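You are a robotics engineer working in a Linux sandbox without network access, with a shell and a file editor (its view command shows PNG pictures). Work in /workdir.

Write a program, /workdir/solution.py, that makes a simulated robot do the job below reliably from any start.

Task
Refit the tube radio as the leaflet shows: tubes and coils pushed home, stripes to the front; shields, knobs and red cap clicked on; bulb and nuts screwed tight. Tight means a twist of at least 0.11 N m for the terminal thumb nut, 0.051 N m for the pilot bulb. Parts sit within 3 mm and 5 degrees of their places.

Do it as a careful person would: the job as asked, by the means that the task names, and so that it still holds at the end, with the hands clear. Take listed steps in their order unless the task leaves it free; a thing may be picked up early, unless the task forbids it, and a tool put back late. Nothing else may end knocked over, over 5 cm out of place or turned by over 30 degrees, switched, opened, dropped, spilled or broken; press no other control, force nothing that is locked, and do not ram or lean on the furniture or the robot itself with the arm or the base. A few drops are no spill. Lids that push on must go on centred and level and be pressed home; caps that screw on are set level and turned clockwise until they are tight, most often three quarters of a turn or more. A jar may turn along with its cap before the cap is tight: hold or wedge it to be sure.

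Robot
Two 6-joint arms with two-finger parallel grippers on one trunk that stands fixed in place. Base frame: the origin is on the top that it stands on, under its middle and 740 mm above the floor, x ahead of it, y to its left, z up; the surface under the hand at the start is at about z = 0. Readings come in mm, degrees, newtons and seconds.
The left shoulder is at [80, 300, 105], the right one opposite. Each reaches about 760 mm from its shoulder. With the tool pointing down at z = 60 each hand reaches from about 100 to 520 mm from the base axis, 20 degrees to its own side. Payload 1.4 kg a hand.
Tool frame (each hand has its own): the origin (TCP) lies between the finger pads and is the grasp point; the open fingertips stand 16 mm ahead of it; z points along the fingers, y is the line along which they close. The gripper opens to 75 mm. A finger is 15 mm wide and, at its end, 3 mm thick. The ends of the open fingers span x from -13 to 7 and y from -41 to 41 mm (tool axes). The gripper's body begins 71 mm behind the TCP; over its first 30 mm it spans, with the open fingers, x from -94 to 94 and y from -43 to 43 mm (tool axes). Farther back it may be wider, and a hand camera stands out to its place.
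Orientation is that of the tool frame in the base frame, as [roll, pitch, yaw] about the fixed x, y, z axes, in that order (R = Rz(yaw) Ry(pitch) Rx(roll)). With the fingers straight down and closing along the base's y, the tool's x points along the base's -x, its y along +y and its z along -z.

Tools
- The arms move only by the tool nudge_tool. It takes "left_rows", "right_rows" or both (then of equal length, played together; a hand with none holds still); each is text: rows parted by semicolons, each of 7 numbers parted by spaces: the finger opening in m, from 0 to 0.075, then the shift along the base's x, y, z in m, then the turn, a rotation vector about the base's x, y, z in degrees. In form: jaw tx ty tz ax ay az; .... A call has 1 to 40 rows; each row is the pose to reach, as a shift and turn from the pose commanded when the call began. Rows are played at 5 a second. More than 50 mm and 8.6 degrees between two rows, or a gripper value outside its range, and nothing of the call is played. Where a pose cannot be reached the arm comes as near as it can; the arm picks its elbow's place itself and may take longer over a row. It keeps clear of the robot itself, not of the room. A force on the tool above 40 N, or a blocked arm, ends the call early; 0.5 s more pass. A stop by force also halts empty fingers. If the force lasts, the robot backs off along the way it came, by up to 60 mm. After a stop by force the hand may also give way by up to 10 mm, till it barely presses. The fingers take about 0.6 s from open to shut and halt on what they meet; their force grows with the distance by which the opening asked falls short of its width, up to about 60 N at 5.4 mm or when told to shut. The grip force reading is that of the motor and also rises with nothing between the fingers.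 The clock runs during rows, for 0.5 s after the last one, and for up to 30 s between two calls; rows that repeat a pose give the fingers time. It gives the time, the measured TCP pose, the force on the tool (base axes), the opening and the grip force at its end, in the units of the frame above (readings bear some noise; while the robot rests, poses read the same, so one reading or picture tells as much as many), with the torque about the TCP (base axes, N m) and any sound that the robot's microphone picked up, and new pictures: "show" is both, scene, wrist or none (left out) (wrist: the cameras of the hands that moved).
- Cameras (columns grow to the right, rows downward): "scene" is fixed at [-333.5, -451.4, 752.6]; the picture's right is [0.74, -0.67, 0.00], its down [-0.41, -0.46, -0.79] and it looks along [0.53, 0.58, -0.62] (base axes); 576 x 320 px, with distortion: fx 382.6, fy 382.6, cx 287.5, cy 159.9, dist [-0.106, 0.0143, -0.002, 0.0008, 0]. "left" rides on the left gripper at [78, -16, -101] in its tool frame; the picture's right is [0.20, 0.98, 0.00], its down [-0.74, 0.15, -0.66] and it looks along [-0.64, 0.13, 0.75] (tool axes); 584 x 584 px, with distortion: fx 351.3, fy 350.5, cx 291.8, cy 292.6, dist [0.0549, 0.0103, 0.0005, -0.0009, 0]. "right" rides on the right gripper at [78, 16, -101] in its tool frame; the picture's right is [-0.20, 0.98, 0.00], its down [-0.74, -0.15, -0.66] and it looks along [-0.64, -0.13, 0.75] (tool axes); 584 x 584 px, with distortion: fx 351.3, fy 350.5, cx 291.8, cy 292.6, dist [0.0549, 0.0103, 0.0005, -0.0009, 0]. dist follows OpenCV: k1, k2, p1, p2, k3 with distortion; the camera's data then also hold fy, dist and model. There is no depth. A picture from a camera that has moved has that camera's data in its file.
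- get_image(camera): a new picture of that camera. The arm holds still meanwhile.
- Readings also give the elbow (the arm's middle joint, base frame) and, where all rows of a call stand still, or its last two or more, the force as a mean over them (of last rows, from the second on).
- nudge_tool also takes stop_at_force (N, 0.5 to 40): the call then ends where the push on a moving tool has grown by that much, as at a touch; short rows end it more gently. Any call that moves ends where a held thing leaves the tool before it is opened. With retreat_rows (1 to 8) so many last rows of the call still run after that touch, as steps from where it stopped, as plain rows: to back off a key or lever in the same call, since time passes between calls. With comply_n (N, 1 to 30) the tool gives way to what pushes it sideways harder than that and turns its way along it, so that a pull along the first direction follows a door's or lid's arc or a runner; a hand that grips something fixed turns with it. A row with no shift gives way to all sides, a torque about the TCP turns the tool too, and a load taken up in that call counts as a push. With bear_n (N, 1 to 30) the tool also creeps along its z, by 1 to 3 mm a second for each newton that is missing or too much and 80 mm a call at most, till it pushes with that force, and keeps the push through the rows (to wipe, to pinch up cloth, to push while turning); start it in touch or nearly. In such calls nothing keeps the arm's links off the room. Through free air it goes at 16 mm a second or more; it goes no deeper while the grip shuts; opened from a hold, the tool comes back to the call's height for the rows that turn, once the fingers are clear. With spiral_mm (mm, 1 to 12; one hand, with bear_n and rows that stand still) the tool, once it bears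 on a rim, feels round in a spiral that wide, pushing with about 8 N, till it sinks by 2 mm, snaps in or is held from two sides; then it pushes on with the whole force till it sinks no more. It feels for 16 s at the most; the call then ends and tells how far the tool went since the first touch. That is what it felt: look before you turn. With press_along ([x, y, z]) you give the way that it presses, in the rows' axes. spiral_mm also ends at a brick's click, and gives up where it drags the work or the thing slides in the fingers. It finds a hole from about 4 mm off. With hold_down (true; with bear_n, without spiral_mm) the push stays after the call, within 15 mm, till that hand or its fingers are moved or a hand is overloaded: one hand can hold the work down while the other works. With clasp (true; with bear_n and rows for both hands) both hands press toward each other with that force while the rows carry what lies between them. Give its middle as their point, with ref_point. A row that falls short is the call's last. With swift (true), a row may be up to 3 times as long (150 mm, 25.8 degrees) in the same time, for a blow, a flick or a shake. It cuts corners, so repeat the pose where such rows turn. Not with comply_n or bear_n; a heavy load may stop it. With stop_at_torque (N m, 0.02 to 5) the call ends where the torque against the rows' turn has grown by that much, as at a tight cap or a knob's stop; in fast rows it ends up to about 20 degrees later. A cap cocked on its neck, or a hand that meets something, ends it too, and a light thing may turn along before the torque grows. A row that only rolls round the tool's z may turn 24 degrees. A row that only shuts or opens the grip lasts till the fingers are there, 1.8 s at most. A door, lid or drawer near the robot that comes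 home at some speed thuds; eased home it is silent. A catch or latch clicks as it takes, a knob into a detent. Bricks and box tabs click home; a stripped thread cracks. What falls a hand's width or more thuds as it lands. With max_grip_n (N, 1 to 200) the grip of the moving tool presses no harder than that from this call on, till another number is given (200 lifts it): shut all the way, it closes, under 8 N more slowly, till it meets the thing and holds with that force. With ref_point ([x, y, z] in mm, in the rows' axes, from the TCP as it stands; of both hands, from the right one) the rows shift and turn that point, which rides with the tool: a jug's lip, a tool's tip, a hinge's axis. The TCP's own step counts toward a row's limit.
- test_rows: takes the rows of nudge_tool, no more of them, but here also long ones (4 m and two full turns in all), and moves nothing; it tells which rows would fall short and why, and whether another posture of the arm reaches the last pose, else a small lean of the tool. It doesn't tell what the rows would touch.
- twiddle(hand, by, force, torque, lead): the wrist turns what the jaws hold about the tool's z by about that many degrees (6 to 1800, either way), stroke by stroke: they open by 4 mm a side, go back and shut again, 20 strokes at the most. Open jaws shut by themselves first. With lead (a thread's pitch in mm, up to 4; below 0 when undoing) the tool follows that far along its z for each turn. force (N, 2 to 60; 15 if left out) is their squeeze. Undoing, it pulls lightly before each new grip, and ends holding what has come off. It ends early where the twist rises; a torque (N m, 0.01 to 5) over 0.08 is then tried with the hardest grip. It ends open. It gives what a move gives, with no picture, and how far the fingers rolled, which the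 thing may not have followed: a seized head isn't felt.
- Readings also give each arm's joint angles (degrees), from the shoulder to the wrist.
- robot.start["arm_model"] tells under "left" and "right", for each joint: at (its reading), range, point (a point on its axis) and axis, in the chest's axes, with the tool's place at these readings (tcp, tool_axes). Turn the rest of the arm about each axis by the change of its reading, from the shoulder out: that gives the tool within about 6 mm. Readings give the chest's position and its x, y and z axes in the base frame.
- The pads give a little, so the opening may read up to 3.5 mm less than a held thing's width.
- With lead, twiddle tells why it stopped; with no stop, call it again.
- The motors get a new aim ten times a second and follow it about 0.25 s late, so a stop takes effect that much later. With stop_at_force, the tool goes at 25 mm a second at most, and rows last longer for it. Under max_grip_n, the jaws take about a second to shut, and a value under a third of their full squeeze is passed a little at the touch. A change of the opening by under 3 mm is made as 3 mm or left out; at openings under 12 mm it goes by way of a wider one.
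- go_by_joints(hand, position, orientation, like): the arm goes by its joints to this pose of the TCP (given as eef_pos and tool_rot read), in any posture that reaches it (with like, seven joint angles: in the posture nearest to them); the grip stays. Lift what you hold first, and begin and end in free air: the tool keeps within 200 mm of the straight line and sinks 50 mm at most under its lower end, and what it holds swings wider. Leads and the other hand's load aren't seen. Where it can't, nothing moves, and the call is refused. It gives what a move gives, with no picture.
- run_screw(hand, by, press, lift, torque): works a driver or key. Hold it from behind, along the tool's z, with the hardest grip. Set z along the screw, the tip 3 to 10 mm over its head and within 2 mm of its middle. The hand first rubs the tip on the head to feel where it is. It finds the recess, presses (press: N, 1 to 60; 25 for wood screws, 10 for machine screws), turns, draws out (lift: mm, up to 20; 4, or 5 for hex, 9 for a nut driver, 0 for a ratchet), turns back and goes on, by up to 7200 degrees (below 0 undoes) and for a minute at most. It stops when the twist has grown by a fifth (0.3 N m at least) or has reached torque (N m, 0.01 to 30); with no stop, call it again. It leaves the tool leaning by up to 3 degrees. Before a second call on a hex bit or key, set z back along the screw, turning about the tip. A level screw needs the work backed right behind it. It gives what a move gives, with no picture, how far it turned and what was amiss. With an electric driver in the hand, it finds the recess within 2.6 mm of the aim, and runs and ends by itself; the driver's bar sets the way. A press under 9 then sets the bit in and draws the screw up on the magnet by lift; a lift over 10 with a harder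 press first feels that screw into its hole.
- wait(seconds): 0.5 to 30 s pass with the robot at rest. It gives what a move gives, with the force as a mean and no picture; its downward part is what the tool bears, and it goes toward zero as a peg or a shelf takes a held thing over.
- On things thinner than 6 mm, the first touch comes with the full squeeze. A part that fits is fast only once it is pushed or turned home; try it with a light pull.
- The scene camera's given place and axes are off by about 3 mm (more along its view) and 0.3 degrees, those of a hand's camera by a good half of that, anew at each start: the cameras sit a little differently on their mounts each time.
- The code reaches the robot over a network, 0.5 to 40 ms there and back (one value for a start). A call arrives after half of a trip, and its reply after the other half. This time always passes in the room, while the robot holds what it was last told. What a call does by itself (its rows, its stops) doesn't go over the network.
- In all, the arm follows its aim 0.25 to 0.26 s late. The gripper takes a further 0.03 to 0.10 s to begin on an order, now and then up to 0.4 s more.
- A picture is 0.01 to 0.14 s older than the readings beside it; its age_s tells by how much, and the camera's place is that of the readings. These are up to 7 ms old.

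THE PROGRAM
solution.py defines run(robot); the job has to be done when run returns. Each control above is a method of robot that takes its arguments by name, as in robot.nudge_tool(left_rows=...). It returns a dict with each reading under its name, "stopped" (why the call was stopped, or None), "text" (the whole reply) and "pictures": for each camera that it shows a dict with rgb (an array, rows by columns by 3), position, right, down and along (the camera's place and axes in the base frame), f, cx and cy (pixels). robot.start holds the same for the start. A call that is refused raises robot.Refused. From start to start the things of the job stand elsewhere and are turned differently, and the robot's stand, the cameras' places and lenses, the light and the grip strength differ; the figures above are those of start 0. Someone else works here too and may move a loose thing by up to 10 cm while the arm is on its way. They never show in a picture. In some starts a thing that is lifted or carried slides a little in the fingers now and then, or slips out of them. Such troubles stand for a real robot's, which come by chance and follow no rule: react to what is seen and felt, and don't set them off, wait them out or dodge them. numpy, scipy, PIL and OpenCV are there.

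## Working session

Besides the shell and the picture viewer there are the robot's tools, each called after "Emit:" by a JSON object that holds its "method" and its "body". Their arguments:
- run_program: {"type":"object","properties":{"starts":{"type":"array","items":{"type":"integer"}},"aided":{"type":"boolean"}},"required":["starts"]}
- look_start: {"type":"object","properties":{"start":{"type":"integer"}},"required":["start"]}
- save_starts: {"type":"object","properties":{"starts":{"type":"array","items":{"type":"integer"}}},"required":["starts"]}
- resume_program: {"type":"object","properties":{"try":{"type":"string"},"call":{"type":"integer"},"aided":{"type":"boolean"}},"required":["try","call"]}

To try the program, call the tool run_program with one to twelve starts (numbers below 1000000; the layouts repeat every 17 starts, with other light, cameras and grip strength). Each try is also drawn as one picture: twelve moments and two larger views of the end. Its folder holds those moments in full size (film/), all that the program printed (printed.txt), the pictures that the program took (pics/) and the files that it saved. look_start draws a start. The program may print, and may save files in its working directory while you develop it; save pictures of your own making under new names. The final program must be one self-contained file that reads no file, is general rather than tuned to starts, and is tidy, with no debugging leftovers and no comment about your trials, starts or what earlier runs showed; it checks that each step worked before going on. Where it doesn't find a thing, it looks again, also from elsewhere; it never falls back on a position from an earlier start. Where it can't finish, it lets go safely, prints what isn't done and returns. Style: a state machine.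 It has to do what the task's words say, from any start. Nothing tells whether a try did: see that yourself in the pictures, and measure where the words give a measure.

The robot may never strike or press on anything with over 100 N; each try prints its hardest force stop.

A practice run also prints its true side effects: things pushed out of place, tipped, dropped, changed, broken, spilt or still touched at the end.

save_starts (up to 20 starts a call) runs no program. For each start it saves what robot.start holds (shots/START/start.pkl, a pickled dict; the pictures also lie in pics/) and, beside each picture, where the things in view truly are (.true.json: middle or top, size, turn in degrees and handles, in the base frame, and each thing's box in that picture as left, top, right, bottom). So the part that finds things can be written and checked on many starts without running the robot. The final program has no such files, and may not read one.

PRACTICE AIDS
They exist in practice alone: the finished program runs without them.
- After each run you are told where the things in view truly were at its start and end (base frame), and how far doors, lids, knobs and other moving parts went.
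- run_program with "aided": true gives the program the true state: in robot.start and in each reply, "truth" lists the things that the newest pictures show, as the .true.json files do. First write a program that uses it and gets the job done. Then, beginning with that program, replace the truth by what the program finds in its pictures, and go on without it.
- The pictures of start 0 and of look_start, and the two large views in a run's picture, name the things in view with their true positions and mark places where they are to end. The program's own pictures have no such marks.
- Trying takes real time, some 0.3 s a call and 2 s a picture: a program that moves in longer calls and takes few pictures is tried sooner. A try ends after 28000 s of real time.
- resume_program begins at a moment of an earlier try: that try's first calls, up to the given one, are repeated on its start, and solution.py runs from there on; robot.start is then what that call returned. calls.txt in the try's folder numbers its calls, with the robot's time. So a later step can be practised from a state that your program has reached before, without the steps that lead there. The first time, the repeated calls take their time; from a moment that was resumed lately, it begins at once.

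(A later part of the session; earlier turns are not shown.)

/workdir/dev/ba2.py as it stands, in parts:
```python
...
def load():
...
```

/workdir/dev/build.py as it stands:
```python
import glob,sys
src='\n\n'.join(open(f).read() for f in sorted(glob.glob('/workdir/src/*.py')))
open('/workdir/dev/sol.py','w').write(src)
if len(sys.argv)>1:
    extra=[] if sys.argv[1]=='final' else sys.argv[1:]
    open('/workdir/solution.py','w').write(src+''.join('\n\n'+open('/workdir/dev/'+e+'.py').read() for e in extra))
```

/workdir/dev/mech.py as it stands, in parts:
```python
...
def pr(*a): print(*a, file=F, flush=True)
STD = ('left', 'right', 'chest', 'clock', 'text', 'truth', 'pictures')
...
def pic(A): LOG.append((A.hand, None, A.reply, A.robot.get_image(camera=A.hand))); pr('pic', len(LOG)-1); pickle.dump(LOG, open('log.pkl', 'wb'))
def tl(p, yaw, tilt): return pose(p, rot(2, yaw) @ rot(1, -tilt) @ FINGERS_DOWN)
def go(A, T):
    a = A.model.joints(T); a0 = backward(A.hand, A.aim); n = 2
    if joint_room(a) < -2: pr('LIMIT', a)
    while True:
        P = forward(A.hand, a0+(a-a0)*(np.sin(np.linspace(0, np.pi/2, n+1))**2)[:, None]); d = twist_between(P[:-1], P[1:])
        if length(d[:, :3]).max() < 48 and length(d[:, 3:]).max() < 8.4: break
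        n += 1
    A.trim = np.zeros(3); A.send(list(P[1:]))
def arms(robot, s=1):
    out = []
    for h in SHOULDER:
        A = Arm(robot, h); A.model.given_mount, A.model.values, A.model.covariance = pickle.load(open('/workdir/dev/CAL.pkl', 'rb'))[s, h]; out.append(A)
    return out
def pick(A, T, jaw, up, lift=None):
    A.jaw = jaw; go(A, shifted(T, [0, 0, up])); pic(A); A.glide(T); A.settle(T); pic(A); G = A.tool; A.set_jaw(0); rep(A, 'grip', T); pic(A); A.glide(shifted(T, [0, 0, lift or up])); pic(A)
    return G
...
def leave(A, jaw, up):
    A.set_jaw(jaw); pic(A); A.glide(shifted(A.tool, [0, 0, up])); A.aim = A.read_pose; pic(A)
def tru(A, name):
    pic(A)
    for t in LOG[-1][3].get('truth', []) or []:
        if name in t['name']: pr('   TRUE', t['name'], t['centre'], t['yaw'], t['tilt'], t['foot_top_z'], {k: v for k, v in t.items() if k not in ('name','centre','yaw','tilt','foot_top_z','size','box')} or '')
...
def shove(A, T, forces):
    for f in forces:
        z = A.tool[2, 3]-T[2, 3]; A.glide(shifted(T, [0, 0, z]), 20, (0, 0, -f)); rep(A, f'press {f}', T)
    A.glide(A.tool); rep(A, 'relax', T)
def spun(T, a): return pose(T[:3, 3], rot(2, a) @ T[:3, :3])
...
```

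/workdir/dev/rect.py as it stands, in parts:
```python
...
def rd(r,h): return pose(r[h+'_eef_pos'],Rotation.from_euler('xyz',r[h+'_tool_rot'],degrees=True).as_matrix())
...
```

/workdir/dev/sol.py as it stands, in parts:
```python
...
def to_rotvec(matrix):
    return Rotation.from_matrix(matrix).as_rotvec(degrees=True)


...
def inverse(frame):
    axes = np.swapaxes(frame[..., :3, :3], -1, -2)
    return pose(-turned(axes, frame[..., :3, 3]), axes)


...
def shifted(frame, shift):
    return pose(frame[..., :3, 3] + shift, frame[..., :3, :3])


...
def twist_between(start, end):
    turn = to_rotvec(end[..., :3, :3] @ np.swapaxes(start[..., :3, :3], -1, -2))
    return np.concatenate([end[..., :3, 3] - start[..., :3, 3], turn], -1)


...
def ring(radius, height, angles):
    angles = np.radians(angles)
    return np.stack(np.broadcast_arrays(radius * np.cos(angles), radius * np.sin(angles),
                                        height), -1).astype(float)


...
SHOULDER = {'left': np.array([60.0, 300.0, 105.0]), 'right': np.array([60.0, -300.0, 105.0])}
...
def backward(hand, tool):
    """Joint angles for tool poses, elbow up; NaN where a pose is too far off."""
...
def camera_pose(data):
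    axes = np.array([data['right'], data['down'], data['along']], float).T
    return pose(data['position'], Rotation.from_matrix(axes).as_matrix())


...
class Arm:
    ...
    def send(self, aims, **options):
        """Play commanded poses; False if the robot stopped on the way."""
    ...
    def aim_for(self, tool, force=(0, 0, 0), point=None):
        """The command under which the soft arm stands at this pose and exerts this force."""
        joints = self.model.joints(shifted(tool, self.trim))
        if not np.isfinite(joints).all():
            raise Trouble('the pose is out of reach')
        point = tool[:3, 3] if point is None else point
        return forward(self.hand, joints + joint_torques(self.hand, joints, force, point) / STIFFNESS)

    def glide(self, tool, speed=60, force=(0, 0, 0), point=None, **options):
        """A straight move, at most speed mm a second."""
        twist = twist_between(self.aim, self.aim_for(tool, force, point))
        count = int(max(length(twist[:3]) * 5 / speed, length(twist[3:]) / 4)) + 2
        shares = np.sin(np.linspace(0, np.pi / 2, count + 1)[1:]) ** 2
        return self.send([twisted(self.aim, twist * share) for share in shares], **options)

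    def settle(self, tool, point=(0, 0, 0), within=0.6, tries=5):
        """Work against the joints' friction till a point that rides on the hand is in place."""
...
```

View /workdir/pics/m.png

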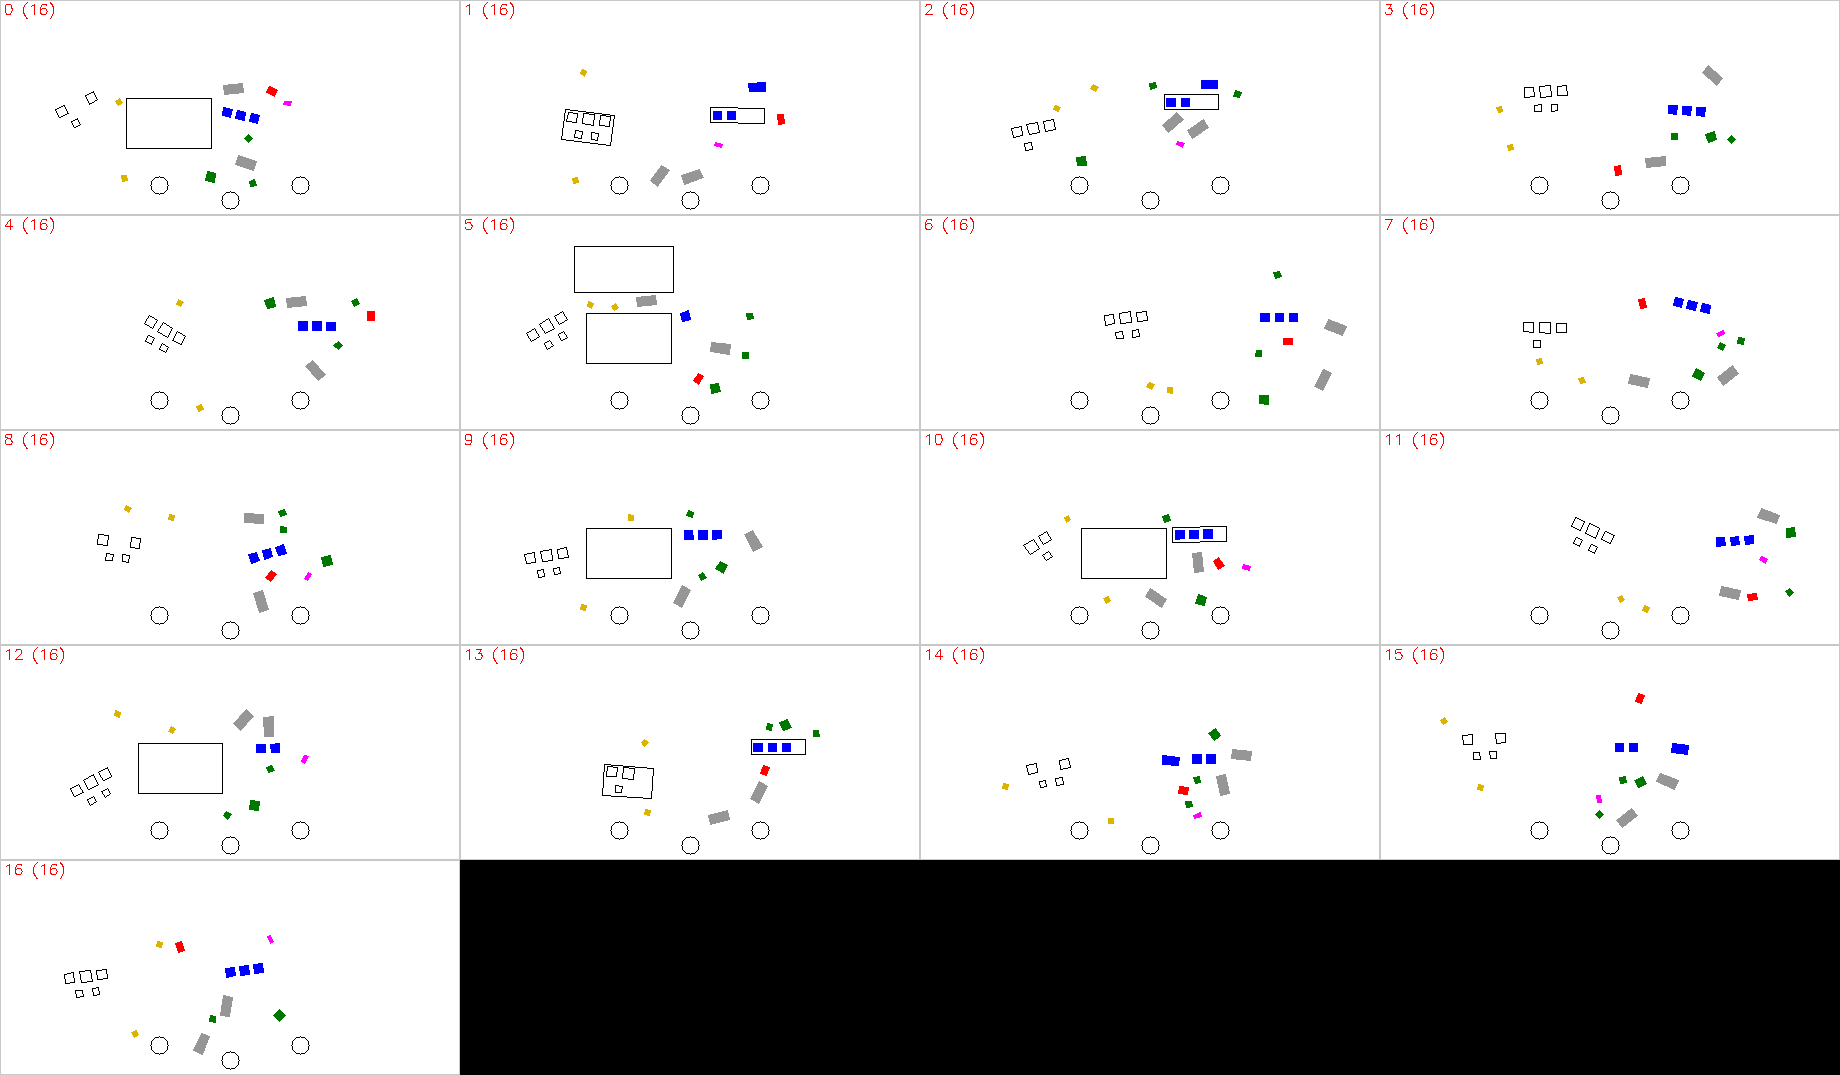

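View /workdir/pics/m2.png

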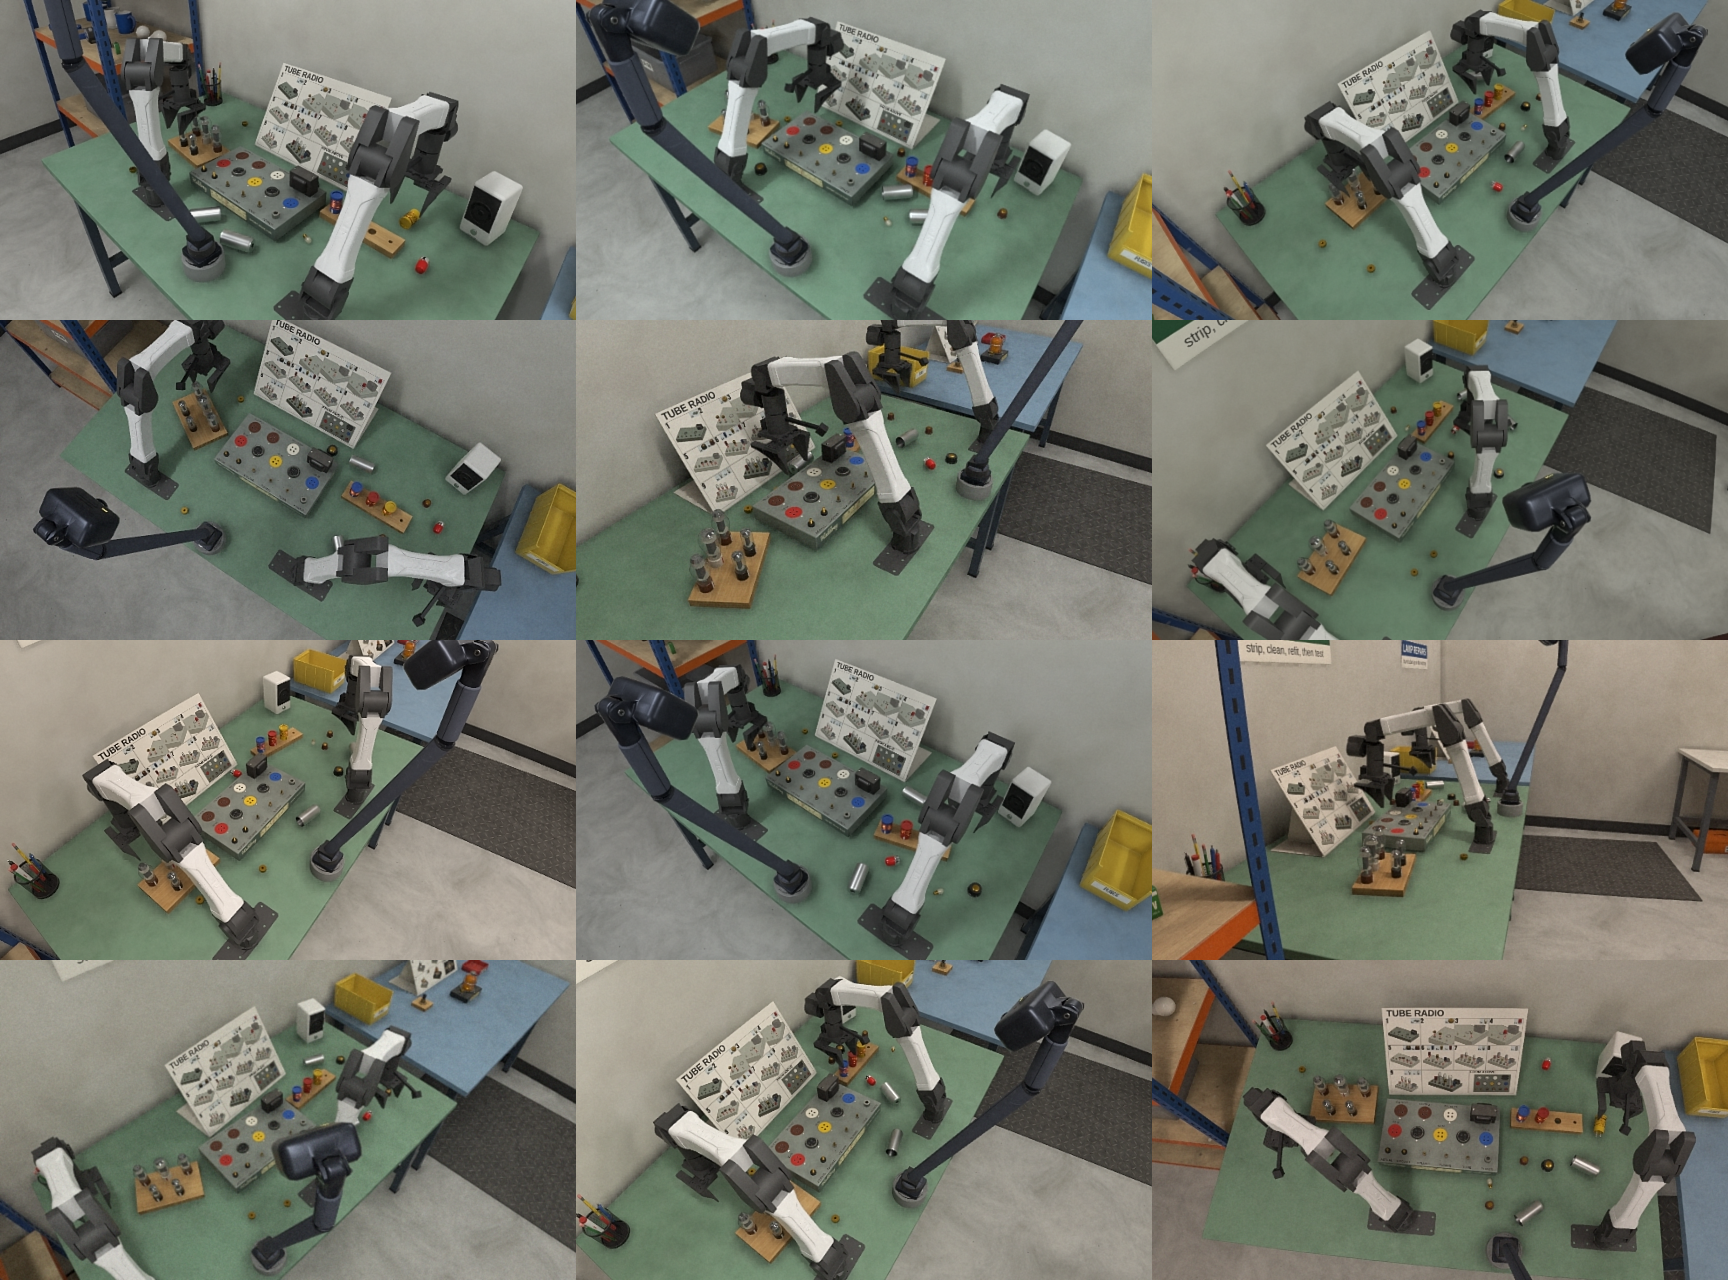

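```bash
cd /workdir/dev; cat > ex9.py <<'E'
def tests(A, T, name, entry, foot):
    S = shifted(T, [0, 0, entry+4]); A.glide(S, 40); A.settle(S); pic(A)
    for m in ('A', 'C', 'B'):
        for i in range(5):
            d = ring(2.2, 0, i*72+10)
            A.glide(shifted(S, d+[0, 0, 6])); A.glide(shifted(S, d)); A.settle(shifted(S, d), within=1); D = shifted(T, d+[0, 0, entry-4]); A.glide(D); b = twist_between(T, A.tool)[:3]
            p = D[:3, 3]-[0, 0, foot]; zs = []; t0 = A.reply['clock']; aim = A.aim
            if m == 'B':
                A.send([A.aim]*2, bear_n=8, spiral_mm=4, press_along=[0, 0, -1]); zs = [twist_between(T, A.tool), {k: v for k, v in A.reply.items() if not k.startswith(STD) and v}]
                A.send([shifted(A.aim, [0, 0, z]) for z in (8, 16, 24)]); A.aim = A.read_pose; A.trim = np.zeros(3); A.glide(S); A.settle(S)
            else:
                for r0, r1 in ((0, 2), (2, 4), (4, 6)):
                    rows = []
                    for k in range(18):
                        u = ring(r0+(r1-r0)*(k+1)/18, 0, k*40)
                        rows.append(A.aim_for(spun(shifted(D, u), (3*(-1)**(k//2)) if m == 'C' else 0), u*.15, p))
                    A.send(rows); zs.append(twist_between(T, A.tool)[:3])
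                A.glide(D)
            pr(name, m, b, '->', *zs, round(A.reply['clock']-t0))
    A.glide(S); A.settle(S, within=.4); A.glide(shifted(T, [0, 0, entry-5])); pic(A)
def run(robot):
    L, R = arms(robot); C = np.array([275, 110, 50.])
    L.glide(shifted(L.tool, [-40, 0, 40])); go(L, tl([200, 330, 200], 0, 25))
    pr('KNOB'); go(R, tl([282, -182, 120], 90, 0)); pick(R, tl([280, -182, 19], 100, 0), 45, 35, 110)
    T = tl(C+[-70, -88, 3+19], 60, 0); go(R, shifted(T, [0, 0, 55])); tests(R, T, 'knob', 13, 19); shove(R, T, [6, 9, 12, 16, 20, 25]); leave(R, 45, 70); tru(R, 'small')
    go(R, tl([250, -250, 160], 0, 20))
    pr('SLIM'); pick(L, tl([268, 405, 74], -27, 30), 50, 60, 120)
    T = tl(C+[-4, 70, 54], -20, 30); go(L, shifted(T, [0, 0, 90])); tests(L, T, 'slim', 13.5, 68); shove(L, T, [6, 9, 12, 16, 20, 25]); leave(L, 50, 90); tru(L, 'slim')
    pr('POWER'); pick(L, tl([334, 362, 82], -27, 30), 62, 80, 140)
    T = tl(C+[64, 130, 62], -20, 30); go(L, shifted(T, [0, 0, 110])); tests(L, T, 'power', 13.5, 76); shove(L, T, [6, 9, 12, 16, 20, 25, 30]); leave(L, 62, 90); tru(L, 'power')
E
python3 build.py mech ex9
```

```text
(no output)
```

Emit:
{"method": "run_program", "body": {"starts": [1], "aided": true}}

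```text
start 1: the program ran to its end; ended at 1092 s after 553 calls; force stops 0; side effects: none; picture: runs/011_start1/film.png
truly, at the start (base frame, mm): terminal thumb nut middle [542.0, 453.0, 7.0], turned 67.0 degrees; terminal thumb nut middle [83.0, 487.0, 7.0], turned -76.0 degrees; pilot bulb middle [235.0, -122.0, 8.0], turned 73.0 degrees; red bulb cap middle [344.0, -388.0, 14.0], turned 7.0 degrees; red coil middle [359.0, -177.0, 41.0], turned -91.0 degrees; yellow coil middle [480.0, -286.0, 17.0], turned -89.0 degrees; blue coil middle [360.0, -117.0, 41.0], turned -91.0 degrees; slim tube middle [279.0, 474.0, 50.0], turned -97.0 degrees; slim tube middle [270.0, 405.0, 50.0], turned -97.0 degrees; tube shield middle [99.0, -10.0, 20.0], turned 110.0 degrees; tube shield middle [104.0, 129.0, 20.0], turned -37.0 degrees; power tube middle [352.0, 501.0, 62.0], turned -97.0 degrees; power tube middle [336.0, 362.0, 62.0], turned -97.0 degrees; rectifier tube middle [344.0, 431.0, 63.0], turned -97.0 degrees; tube holder middle [309.0, 435.0, 10.0], turned -97.0 degrees; coil holder middle [359.0, -202.0, 10.0], turned -91.0 degrees
truly, at the end (base frame, mm): terminal thumb nut middle [542.0, 453.0, 7.0], turned 67.0 degrees; terminal thumb nut middle [83.0, 487.0, 7.0], turned -76.0 degrees; red bulb cap middle [344.0, -388.0, 14.0], turned 7.0 degrees; large knob middle [422.0, 15.0, 10.0], turned -144.0 degrees; small knob middle [207.0, 22.0, 64.0], turned 123.0 degrees; red coil middle [359.0, -177.0, 41.0], turned -91.0 degrees; yellow coil middle [480.0, -286.0, 17.0], turned -89.0 degrees; blue coil middle [360.0, -117.0, 41.0], turned -91.0 degrees; slim tube middle [279.0, 474.0, 50.0], turned -97.0 degrees;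 slim tube middle [273.0, 185.0, 96.0], turned -94.0 degrees; tube shield middle [99.0, -10.0, 20.0], turned 110.0 degrees; tube shield middle [104.0, 129.0, 20.0], turned -37.0 degrees; power tube middle [352.0, 501.0, 62.0], turned -97.0 degrees; power tube middle [348.0, 244.0, 69.0], turned -108.0 degrees; rectifier tube middle [344.0, 431.0, 63.0], turned -96.0 degrees; coil holder middle [359.0, -202.0, 10.0], turned -91.0 degrees
```

```bash
cd /workdir; grep -v '^pic\|542.0' runs/011*/log.txt | tr -s ' ' | cut -c1-260
```

```text
KNOB
grip 14.3 [ 0.7 -0.6 -0.1 0.1 -0. 0.3] F [-1. -0.2 0.1] [-0.05, -0.02, -0.01] w 24.0 56.9 
knob A [ 1.6 1. 12.8] -> [ 2.7 -0.8 12.5] [ 3.9 -3. 12.6] [ 2. -2.9 7.6] 13
knob A [ 0.3 3.3 12.6] -> [ 0.6 2.8 12.6] [ 3.6 -1.4 12.5] [ 2.6 -2.4 10.3] 14
knob A [-1.7 1.3 12.8] -> [-1.5 -0.7 12.8] [-0. -1.1 10.3] [ 0.7 -1.9 10.4] 14
knob A [-1.7 -2.5 12.5] -> [-1.1 -3.7 12.6] [ 0.2 -1.6 8.5] [ 0.7 -2.5 8.6] 14
knob A [ 0.9 -1.3 12.6] -> [ 2.3 -5.3 12.7] [ 1.9 -3. 11.3] [ 1. -3. 8.1] 13
knob C [ 1.7 1.4 12.5] -> [ 4.3 -0.7 12.6] [ 2.2 -2.4 11.4] [ 2.4 -2.4 6.5] 13
knob C [ 0. 2.6 12.5] -> [ 1.1 0.8 12.4] [ 1.4 -2.2 11.6] [ 0.8 -2. 7.3] 13
knob C [-1.7 2.1 12.8] -> [-1. -0.9 12.5] [-1.4 -2.4 12.6] [ 0.6 -1.7 9. ] 14
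knob C [-1.3 -0.3 11.5] -> [ 0.1 -1.9 11. ] [ 0.3 -2. 10. ] [ 0.1 -2.8 10.3] 14
knob C [ 1.5 -0.8 12.8] -> [ 2.5 -2.5 12.4] [ 1.7 -2.3 9.1] [ 1.5 -2.2 8.6] 14
knob B [ 2.3 0.8 12.5] -> [ 2.6 1.3 11.3 0.1 0.2 -0.8] {'the right tool went since the first touch': [0.2, 0.4, -0.1]} 21
knob B [ 0. 2.3 12.4] -> [ 0.3 2.6 11. 0.1 -0.6 -0.4] {'the right tool went since the first touch': [0.0, 0.2, -0.1]} 24
knob B [-2.6 1.6 12.6] -> [-2.6 2. 11.4 -0.4 0.1 -0.6] {'the right tool went since the first touch': [0.1, 0.3, 0.0]} 24
knob B [-2.4 -0.9 12.3] -> [-2.3 -0.5 11.1 -0.7 0.2 -0.3] {'the right tool went since the first touch': [0.0, 0.2, 0.0]} 23
knob B [ 0.3 -2.2 12.6] -> [ 0.3 -1.7 11. -1.2 0.5 -0.1] {'the right tool went since the first touch': [0.0, 0.3, 0.0]} 24
press 6 351.9 [-0. 1.1 11.5 0.2 0.1 0.3] F [-1. -1.6 4.2] [0.01, -0.04, 0.02] w 23.7 56.8 
press 9 353.1 [ 0.1 1.2 11.3 0.2 0.1 0.3] F [ 0.7 4.4 10.6] [-0.13, 0.0, 0.03] w 23.7 56.8 
press 12 354.2 [ 0.1 1.2 10.9 0.2 0.1 0.3] F [-1.6 -2.7 10.5] [-0.1, -0.08, -0.07] w 23.7 56.9 
press 16 355.5 [-0.3 1.5 10.5 0.1 0.4 0.3] F [ 0.5 0.5 14.3] [-0.11, -0.06, -0.02] w 23.7 57.2 
press 20 356.9 [-0.3 1.6 9.7 -0.1 0.5 0.3] F [-1.3 -2.7 16.6] [-0.19, -0.03, -0.01] w 23.7 57.2 
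press 25 358.2 [-0.2 1. 9.3 0.5 0.5 0.2] F [-1.8 -3. 24.6] [-0.22, -0.07, -0.02] w 23.7 57.3 
relax 359.9 [-0.6 -0.5 10.9 0.6 0.4 0.4] F [-2.3 -3.6 -1.1] [0.01, -0.04, 0.0] w 23.7 56.6 
 TRUE small knob [207.0, 22.0, 64.0] 123.0 0 [54.0, 74.0] 
SLIM
grip 376.2 [ 0.3 -0.8 -0.1 0.1 0.3 0. ] F [ 0.7 -0.4 0.3] [0.03, -0.02, -0.01] w 25.8 57.4 
slim A [ 1.7 0.4 13. ] -> [ 4.9 -0.9 13.1] [ 4.3 -2.1 12.8] [ 2.1 1. 10.4] 14
slim A [-0.2 1.3 11.1] -> [ 0.2 1. 10.9] [ 1.1 1.1 11.1] [ 1.9 0.9 10.9] 14
slim A [-0.2 0.4 11.2] -> [ 0.3 0.8 11.1] [ 0. 0.1 11. ] [ 1.9 0.1 12.3] 14
slim A [-1. -4.4 13.1] -> [ 0.8 -5.9 13. ] [ 0.5 -1.9 12. ] [ 2.4 -6.2 13.1] 14
slim A [ 1.3 -1.9 12.8] -> [ 0.7 -0.6 11.2] [ 1.1 -0.5 11.4] [ 3.4 -4.9 13.2] 14
slim C [ 1. 0.6 11.8] -> [ 1.2 0.4 10.9] [ 1.9 0. 11.3] [ 4.7 -3.5 13.2] 14
slim C [ 1.7 1.7 12.1] -> [ 1.6 1.5 10.8] [ 2.1 0.9 11.8] [ 4.9 -2.7 13.4] 14
slim C [-0.8 1.1 12.7] -> [ 1. 0.2 11.1] [ 1.4 -0.9 12. ] [ 3. -4.5 13.1] 14
slim C [-0.2 -1.4 12.5] -> [ 0.7 -0.1 10.9] [ 1.6 -1.4 12.1] [ 2.7 -5.8 13. ] 14
slim C [ 1.7 0.1 11.4] -> [ 2.6 0.3 10.8] [ 2.3 -0.7 10.7] [ 4.8 -4.6 13.3] 14
slim B [ 2.1 0.4 11.3] -> [ 2.7 -0.2 6.3 -0.5 -0.3 2.7] {'stopped': 'stopped in row 2 (left hand): it sank and bears again, or is held from two sides; the commanded pose is now the measured one', 'the left tool went since the first touch': [0.8, -0.5, -5.2], '
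slim B [ 2.7 1.2 12.6] -> [ 2.2 0.5 9. -1.5 -1.4 0.8] {'the left tool went since the first touch': [0.1, 0.1, -0.7]} 24
slim B [-0.2 0. 13.2] -> [ 2.5 -1.1 6. -0.4 -2.9 3.2] {'stopped': 'stopped in row 2 (left hand): it sank and bears again, or is held from two sides; the commanded pose is now the measured one', 'the left tool went since the first touch': [0.3, -0.3, -5.7], 'st
slim B [ 0.1 -2. 13.2] -> [ 2.6 -3.7 9.2 -2.7 -4.9 -0.6] {'the left tool went since the first touch': [0.0, 0.0, -0.3]} 22
slim B [ 2.2 -2.5 13. ] -> [ 0.4 -3. 9.4 -3.6 -3.8 -0.6] {'the left tool went since the first touch': [0.0, -0.2, -0.2]} 24
press 6 711.1 [-1.1 1.7 13.5 2.6 1.5 0.3] F [3.2 0.6 7.6] [0.12, -0.01, -0.03] w 25.5 55.2 
press 9 712.6 [-1.8 2.1 12.9 2.5 1.5 0.4] F [ 1.6 -1.2 10.1] [0.11, 0.11, 0.04] w 25.5 54.6 
press 12 714.0 [-2.9 2.6 10.8 2.8 2.1 0.5] F [ 0.5 0.3 11.1] [0.18, 0.03, 0.09] w 25.5 54.6 
press 16 715.7 [-3.9 2.4 9.2 2.7 2.2 0.4] F [-0.4 1.8 19.4] [0.2, 0.21, -0.03] w 25.5 55.3 
press 20 717.2 [-6.3 2.9 6.9 2.5 2.5 0.3] F [ 1.3 1.1 23.6] [0.26, 0.29, -0.01] w 25.5 55.4 
press 25 719.0 [-7. 3. 5.8 2.4 2.7 0.2] F [-0.7 0.5 28.5] [0.33, 0.29, 0.04] w 25.5 54.9 
relax 721.3 [ 0.5 1.4 13.7 3.5 1.9 0.7] F [1.2 2.5 3.2] [-0.06, -0.12, 0.02] w 25.5 55.6 
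 TRUE slim tube [279.0, 474.0, 50.0] -97.0 0 [6.0, 94.0] 
 TRUE slim tube [272.0, 185.0, 96.0] -94.0 10 [49.0, 142.0] 
POWER
grip 733.0 [ 0.1 -0.3 -0.8 0.4 -0. -0.3] F [ 0.2 -0.1 2. ] [-0.04, 0.0, 0.0] w 39.9 56.6 
power A [ 1.9 0.8 12.7] -> [ 1. 0.2 10.3] [ 1.6 -1.3 9.6] [ 1.8 -1. 9.6] 14
power A [ 1.6 2.5 12.6] -> [ 5.5 1.7 12.9] [ 7.4 -1.3 12.9] [ 1.9 -0.9 9.1] 14
power A [ 0.6 0.9 12. ] -> [ 0.6 0.7 10. ] [ 0.6 -0.6 11.7] [ 8.1 -6.4 13.3] 14
power A [ 0. -1.3 11.3] -> [ 0.3 -1.8 10.2] [ 0.7 -1.8 10.3] [ 1.8 -3.3 12.4] 14
power A [ 0.5 -1. 10.5] -> [ 0.9 -1.1 9.4] [ 1.4 -1.5 9.5] [ 1.4 -2.5 9. ] 14
power C [ 1.5 1. 12.6] -> [ 1.1 -0.6 10.4] [ 2. -0.2 10.6] [ 2.2 -1.6 10.1] 14
power C [ 1.7 2.2 13. ] -> [ 1.7 -0.2 11.4] [ 7. -1.7 13. ] [ 9.4 -4.4 14.1] 14
power C [ 0.6 0.6 12.4] -> [ 0.7 -0.4 11. ] [ 4.6 -1.6 12.8] [ 7. -5.7 12.8] 14
power C [ 0.6 -1.1 11.1] -> [ 0.7 -1.3 10.8] [ 1.1 -1.3 10.8] [ 1.4 -1.8 10.6] 14
power C [ 1.8 -1.6 10.6] -> [ 1.4 -1.8 10.1] [ 2.5 -1.5 9.9] [ 2.2 -2.4 10.3] 14
power B [ 4.7 0.7 12.8] -> [ 4.3 1.2 10.1 -1.9 -7. -0.7] {'the left tool went since the first touch': [0.2, 0.0, -0.8]} 23
power B [ 1.3 1.2 13.3] -> [-0.2 0.3 11. -1. -5.4 0.1] {'the left tool went since the first touch': [0.0, -0.1, -0.2]} 24
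power B [-5.8 0.9 13.1] -> [-7.5 -0.2 10.9 -1. -4.5 -0.4] {'the left tool went since the first touch': [0.2, 0.0, -0.2]} 24
power B [-2.3 -2.4 11.8] -> [-4.1 -2. 10. -2.8 -3.5 -0.6] {'the left tool went since the first touch': [-0.2, 0.8, -0.1]} 24
power B [ 1.7 -1.8 12.7] -> [ 0.2 -3.4 11.2 -0.5 -6.6 -0.8] {'the left tool went since the first touch': [0.1, 0.0, 0.5]} 24
press 6 1075.0 [-1.3 -1.1 11.1 0.9 2.8 0.3] F [0.2 0.4 5.9] [0.03, 0.14, -0.01] w 39.6 56.4 
press 9 1076.6 [-2. -1.5 10.7 0.7 3. 0.2] F [-0.2 0.6 9.1] [0.04, 0.17, 0.05] w 39.6 56.5 
press 12 1078.1 [-2.2 -1.5 9.8 0.9 3. 0.3] F [ 0.4 1.6 14.2] [0.07, 0.31, 0.02] w 39.6 56.1 
press 16 1079.8 [-3.4 -1.3 8.2 1. 3.5 0.5] F [-0.3 0.6 16.5] [0.09, 0.28, -0.02] w 39.6 56.2 
press 20 1081.6 [-5.2 -1.4 4.1 1. 4.2 0.2] F [-0.5 0.8 19.3] [0.15, 0.33, -0.01] w 39.6 55.9 
press 25 1083.5 [-6.5 -1.1 2.7 0.8 4. 0.2] F [-0.2 -1.3 28. ] [0.14, 0.43, -0.01] w 39.6 56.1 
press 30 1085.2 [-3.5 -2.3 0.8 0.5 3.2 0.4] F [ 0.8 -0.4 30.9] [0.14, 0.51, 0.04] w 39.6 55.5 
relax 1088.0 [ 6. -4.1 9.5 0.8 2.8 0.6] F [0.2 0.4 2.2] [0.0, 0.06, -0.02] w 39.6 55.8 
 TRUE power tube [352.0, 501.0, 62.0] -97.0 0 [6.0, 117.0] 
 TRUE power tube [348.0, 244.0, 69.0] -108.0 85 [39.0, 100.0] 
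```

```bash
cd /workdir/dev; python3 - <<'E'
from rect import *
import json
np.set_printoptions(precision=4)
for i in (0,1,2,3,4,5):
    h=L[i][0];p=L[i][3]['pictures'][h]
    if i==0: print({k:v for k,v in p.items() if k!='rgb'})
    M=inverse(rd(L[i][2],h))@camera_pose(p);print(M[:3,3],to_rotvec(M[:3,:3]))
np.set_printoptions(precision=0)
for s in range(17):
    r=pickle.load(open(f'/workdir/shots/{s}/start.pkl','rb'));print(s,*[(np.array(r[h+'_eef_pos']),backward(h,rd(r,h))) for h in SHOULDER])
E
cat ex5.py | head -30
```

```text
{'position': array([ 90.5, 409. , 161. ]), 'right': array([-0.9974, -0.0711,  0.0019]), 'down': array([-0.0525,  0.7546,  0.6541]), 'along': array([-0.0479,  0.6523, -0.7564]), 'f': 351.3, 'cx': 291.8, 'cy': 292.6, 'fy': 350.5, 'dist': array([ 0.0549,  0.0103,  0.0005, -0.0009,  0.    ]), 'model': 'radial', 'age_s': 0.019}
[  78.0357  -16.4448 -100.5571] [-34.3092 -27.9834  74.7212]
[  78.0739  -16.8259 -100.8593] [-34.2814 -27.9509  74.7387]
[  78.1469  -16.5949 -100.5728] [-34.2999 -28.0416  74.7128]
[  78.0328  -16.6297 -100.5647] [-34.2955 -27.9866  74.7242]
[  77.8693  -16.5268 -100.4989] [-34.2856 -27.9702  74.7127]
[  78.2462  -16.6972 -100.5689] [-34.4027 -28.0045  74.6946]
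0 (array([396., 297., 114.]), array([ -0.,  26., -14., -10.,  -0.,   0.])) (array([ 397., -297.,  121.]), array([  0.,  26., -17.,  -8.,   0.,  -0.]))
1 (array([247., 486., 104.]), array([ 39.,   6.,  13., -19.,   0., -39.])) (array([ 397., -297.,  119.]), array([  0.,  26., -16.,  -8.,   0.,  -0.]))
2 (array([398., 298., 114.]), array([ -0.,  26., -14., -10.,  -0.,   0.])) (array([ 397., -297.,  121.]), array([  0.,  26., -17.,  -8.,   0.,  -0.]))
3 (array([398., 297., 114.]), array([ -0.,  26., -14., -10.,  -0.,   0.])) (array([ 398., -297.,  121.]), array([  0.,  26., -17.,  -8.,   0.,  -0.]))
4 (array([396., 297., 140.]), array([ -0.,  26., -21.,  -4.,  -0.,   0.])) (array([ 187., -628.,  120.]), array([-62.,  21., -10., -12.,  -1.,  62.]))
5 (array([398., 297., 114.]), array([ -0.,  26., -14., -10.,  -0.,   0.])) (array([ 398., -298.,  120.]), array([  0.,  26., -16.,  -8.,   0.,  -0.]))
6 (array([398., 297., 116.]), array([ -0.,  26., -15., -10.,  -0.,   0.])) (array([ 160., -541.,  129.]), array([-59.,   1.,  12., -14.,  -0.,  59.]))
7 (array([399., 297., 116.]), array([ -0.,  26., -15., -10.,  -0.,   0.])) (array([ 180., -533.,  120.]), array([-55.,   2.,  13., -16.,  -0.,  55.]))
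8 (array([251., 485., 112.]), array([ 38.,   6.,  11., -17.,   0., -38.])) (array([ 398., -296.,  120.]), array([  0.,  26., -17.,  -8.,   0.,  -0.]))
9 (array([399., 297., 117.]), array([ -0.,  26., -15., -10.,  -0.,   0.])) (array([ 398., -297.,  119.]), array([  0.,  26., -16.,  -8.,   0.,  -0.]))
10 (array([398., 297., 114.]), array([ -0.,  26., -15., -10.,  -0.,   0.])) (array([ 398., -297.,  120.]), array([  0.,  26., -16.,  -8.,   0.,  -0.]))
11 (array([395., 299., 118.]), array([ -0.,  26., -15.,  -9.,   1.,   0.])) (array([  85., -642.,  125.]), array([-78.,  17.,  -5., -12.,  -0.,  78.]))
12 (array([398., 297., 114.]), array([ -0.,  26., -15., -10.,  -0.,   0.])) (array([ 397., -297.,  123.]), array([  0.,  27., -17.,  -7.,   0.,  -0.]))
13 (array([398., 297., 124.]), array([ -0.,  26., -17.,  -8.,  -0.,   0.])) (array([ 397., -297.,  106.]), array([  0.,  25., -12., -13.,   0.,  -0.]))
14 (array([397., 297., 108.]), array([ -0.,  26., -13., -12.,  -0.,   0.])) (array([ 398., -297.,  118.]), array([  0.,  26., -16.,  -8.,   0.,  -0.]))
15 (array([212., 619., 112.]), array([ 58.,  22.,  -9., -14.,   1., -58.])) (array([ 398., -297.,  120.]), array([  0.,  26., -17.,  -8.,   0.,  -0.]))
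16 (array([397., 296., 130.]), array([ -0.,  26., -19.,  -6.,  -0.,   0.])) (array([ 399., -296.,  128.]), array([  0.,  26., -18.,  -7.,   0.,  -0.]))
def run(robot):
    E = Ex(robot); rng = np.random.default_rng(0); np.set_printoptions(precision=2)
    for h in SY:
        E.to(h, E.cmd[h][0]+[-20, 0, 60], rot_y(-15) @ E.cmd[h][1])
        a0 = np.array([0, 0, -8, -12, 0, 0.]); q = lambda: ik(h, *E.pose(h))
        J = lambda A: E.rows(h, [fk(h, a) for a in A])
        E.go(h, a0); lead = {}
        for s in (1, -1, 1, -1):
            J([a0+s*t for t in (-1, -.5, 0, .5, 1, 1.5)]); lead[s] = a0+s*1.5-q(); E.pr(h, 'lead', s, lead[s], E.r[h+'_ft_force'])
        band = (lead[1]-lead[-1])/2; bias = (lead[1]+lead[-1])/2
        for name, per, n, amp in (('dither1', 1, 12, 2.5), ('dither2', 2, 16, 1.5), ('dither2b', 2, 16, 2.2)):
            out = []
            for k in range(6):
                t = a0+rng.normal(0, 1, 6); J([t])
                J([t+bias+band*amp*[1, 1, -1, 1, 1, 1]*np.ones(6)*(1-i/n)*(-1)**(i//per) for i in range(n+1)])
                out.append(E.pose(h)[0]-fk(h, t)[0])
            E.pr(name, np.mean(out, 0), np.std(out, 0))
        out = []
        for k in range(6):
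            t = a0+rng.normal(0, 1, 6); o = []
            for i in range(4):
                e = t-q(); c = t+bias+band*np.sign(e)*(abs(e) > .05)*(1+.1*i); c0 = ik(h, *E.cmd[h]); J([c0+(c-c0)*.7, c0+(c-c0)*.92, c]); o.append(np.linalg.norm(E.pose(h)[0]-fk(h, t)[0]))
            out.append(o)
        E.pr('lead', np.round(out, 1).tolist())
        out = []
        for k in range(6):
            t = a0+rng.normal(0, 1, 6); o = []; J([t])
            for i in range(5):
                E.lin(h, (fk(h, t)[0]-E.pose(h)[0])*.8, 2); o.append(np.linalg.norm(E.pose(h)[0]-fk(h, t)[0]))
            out.append(o)
```

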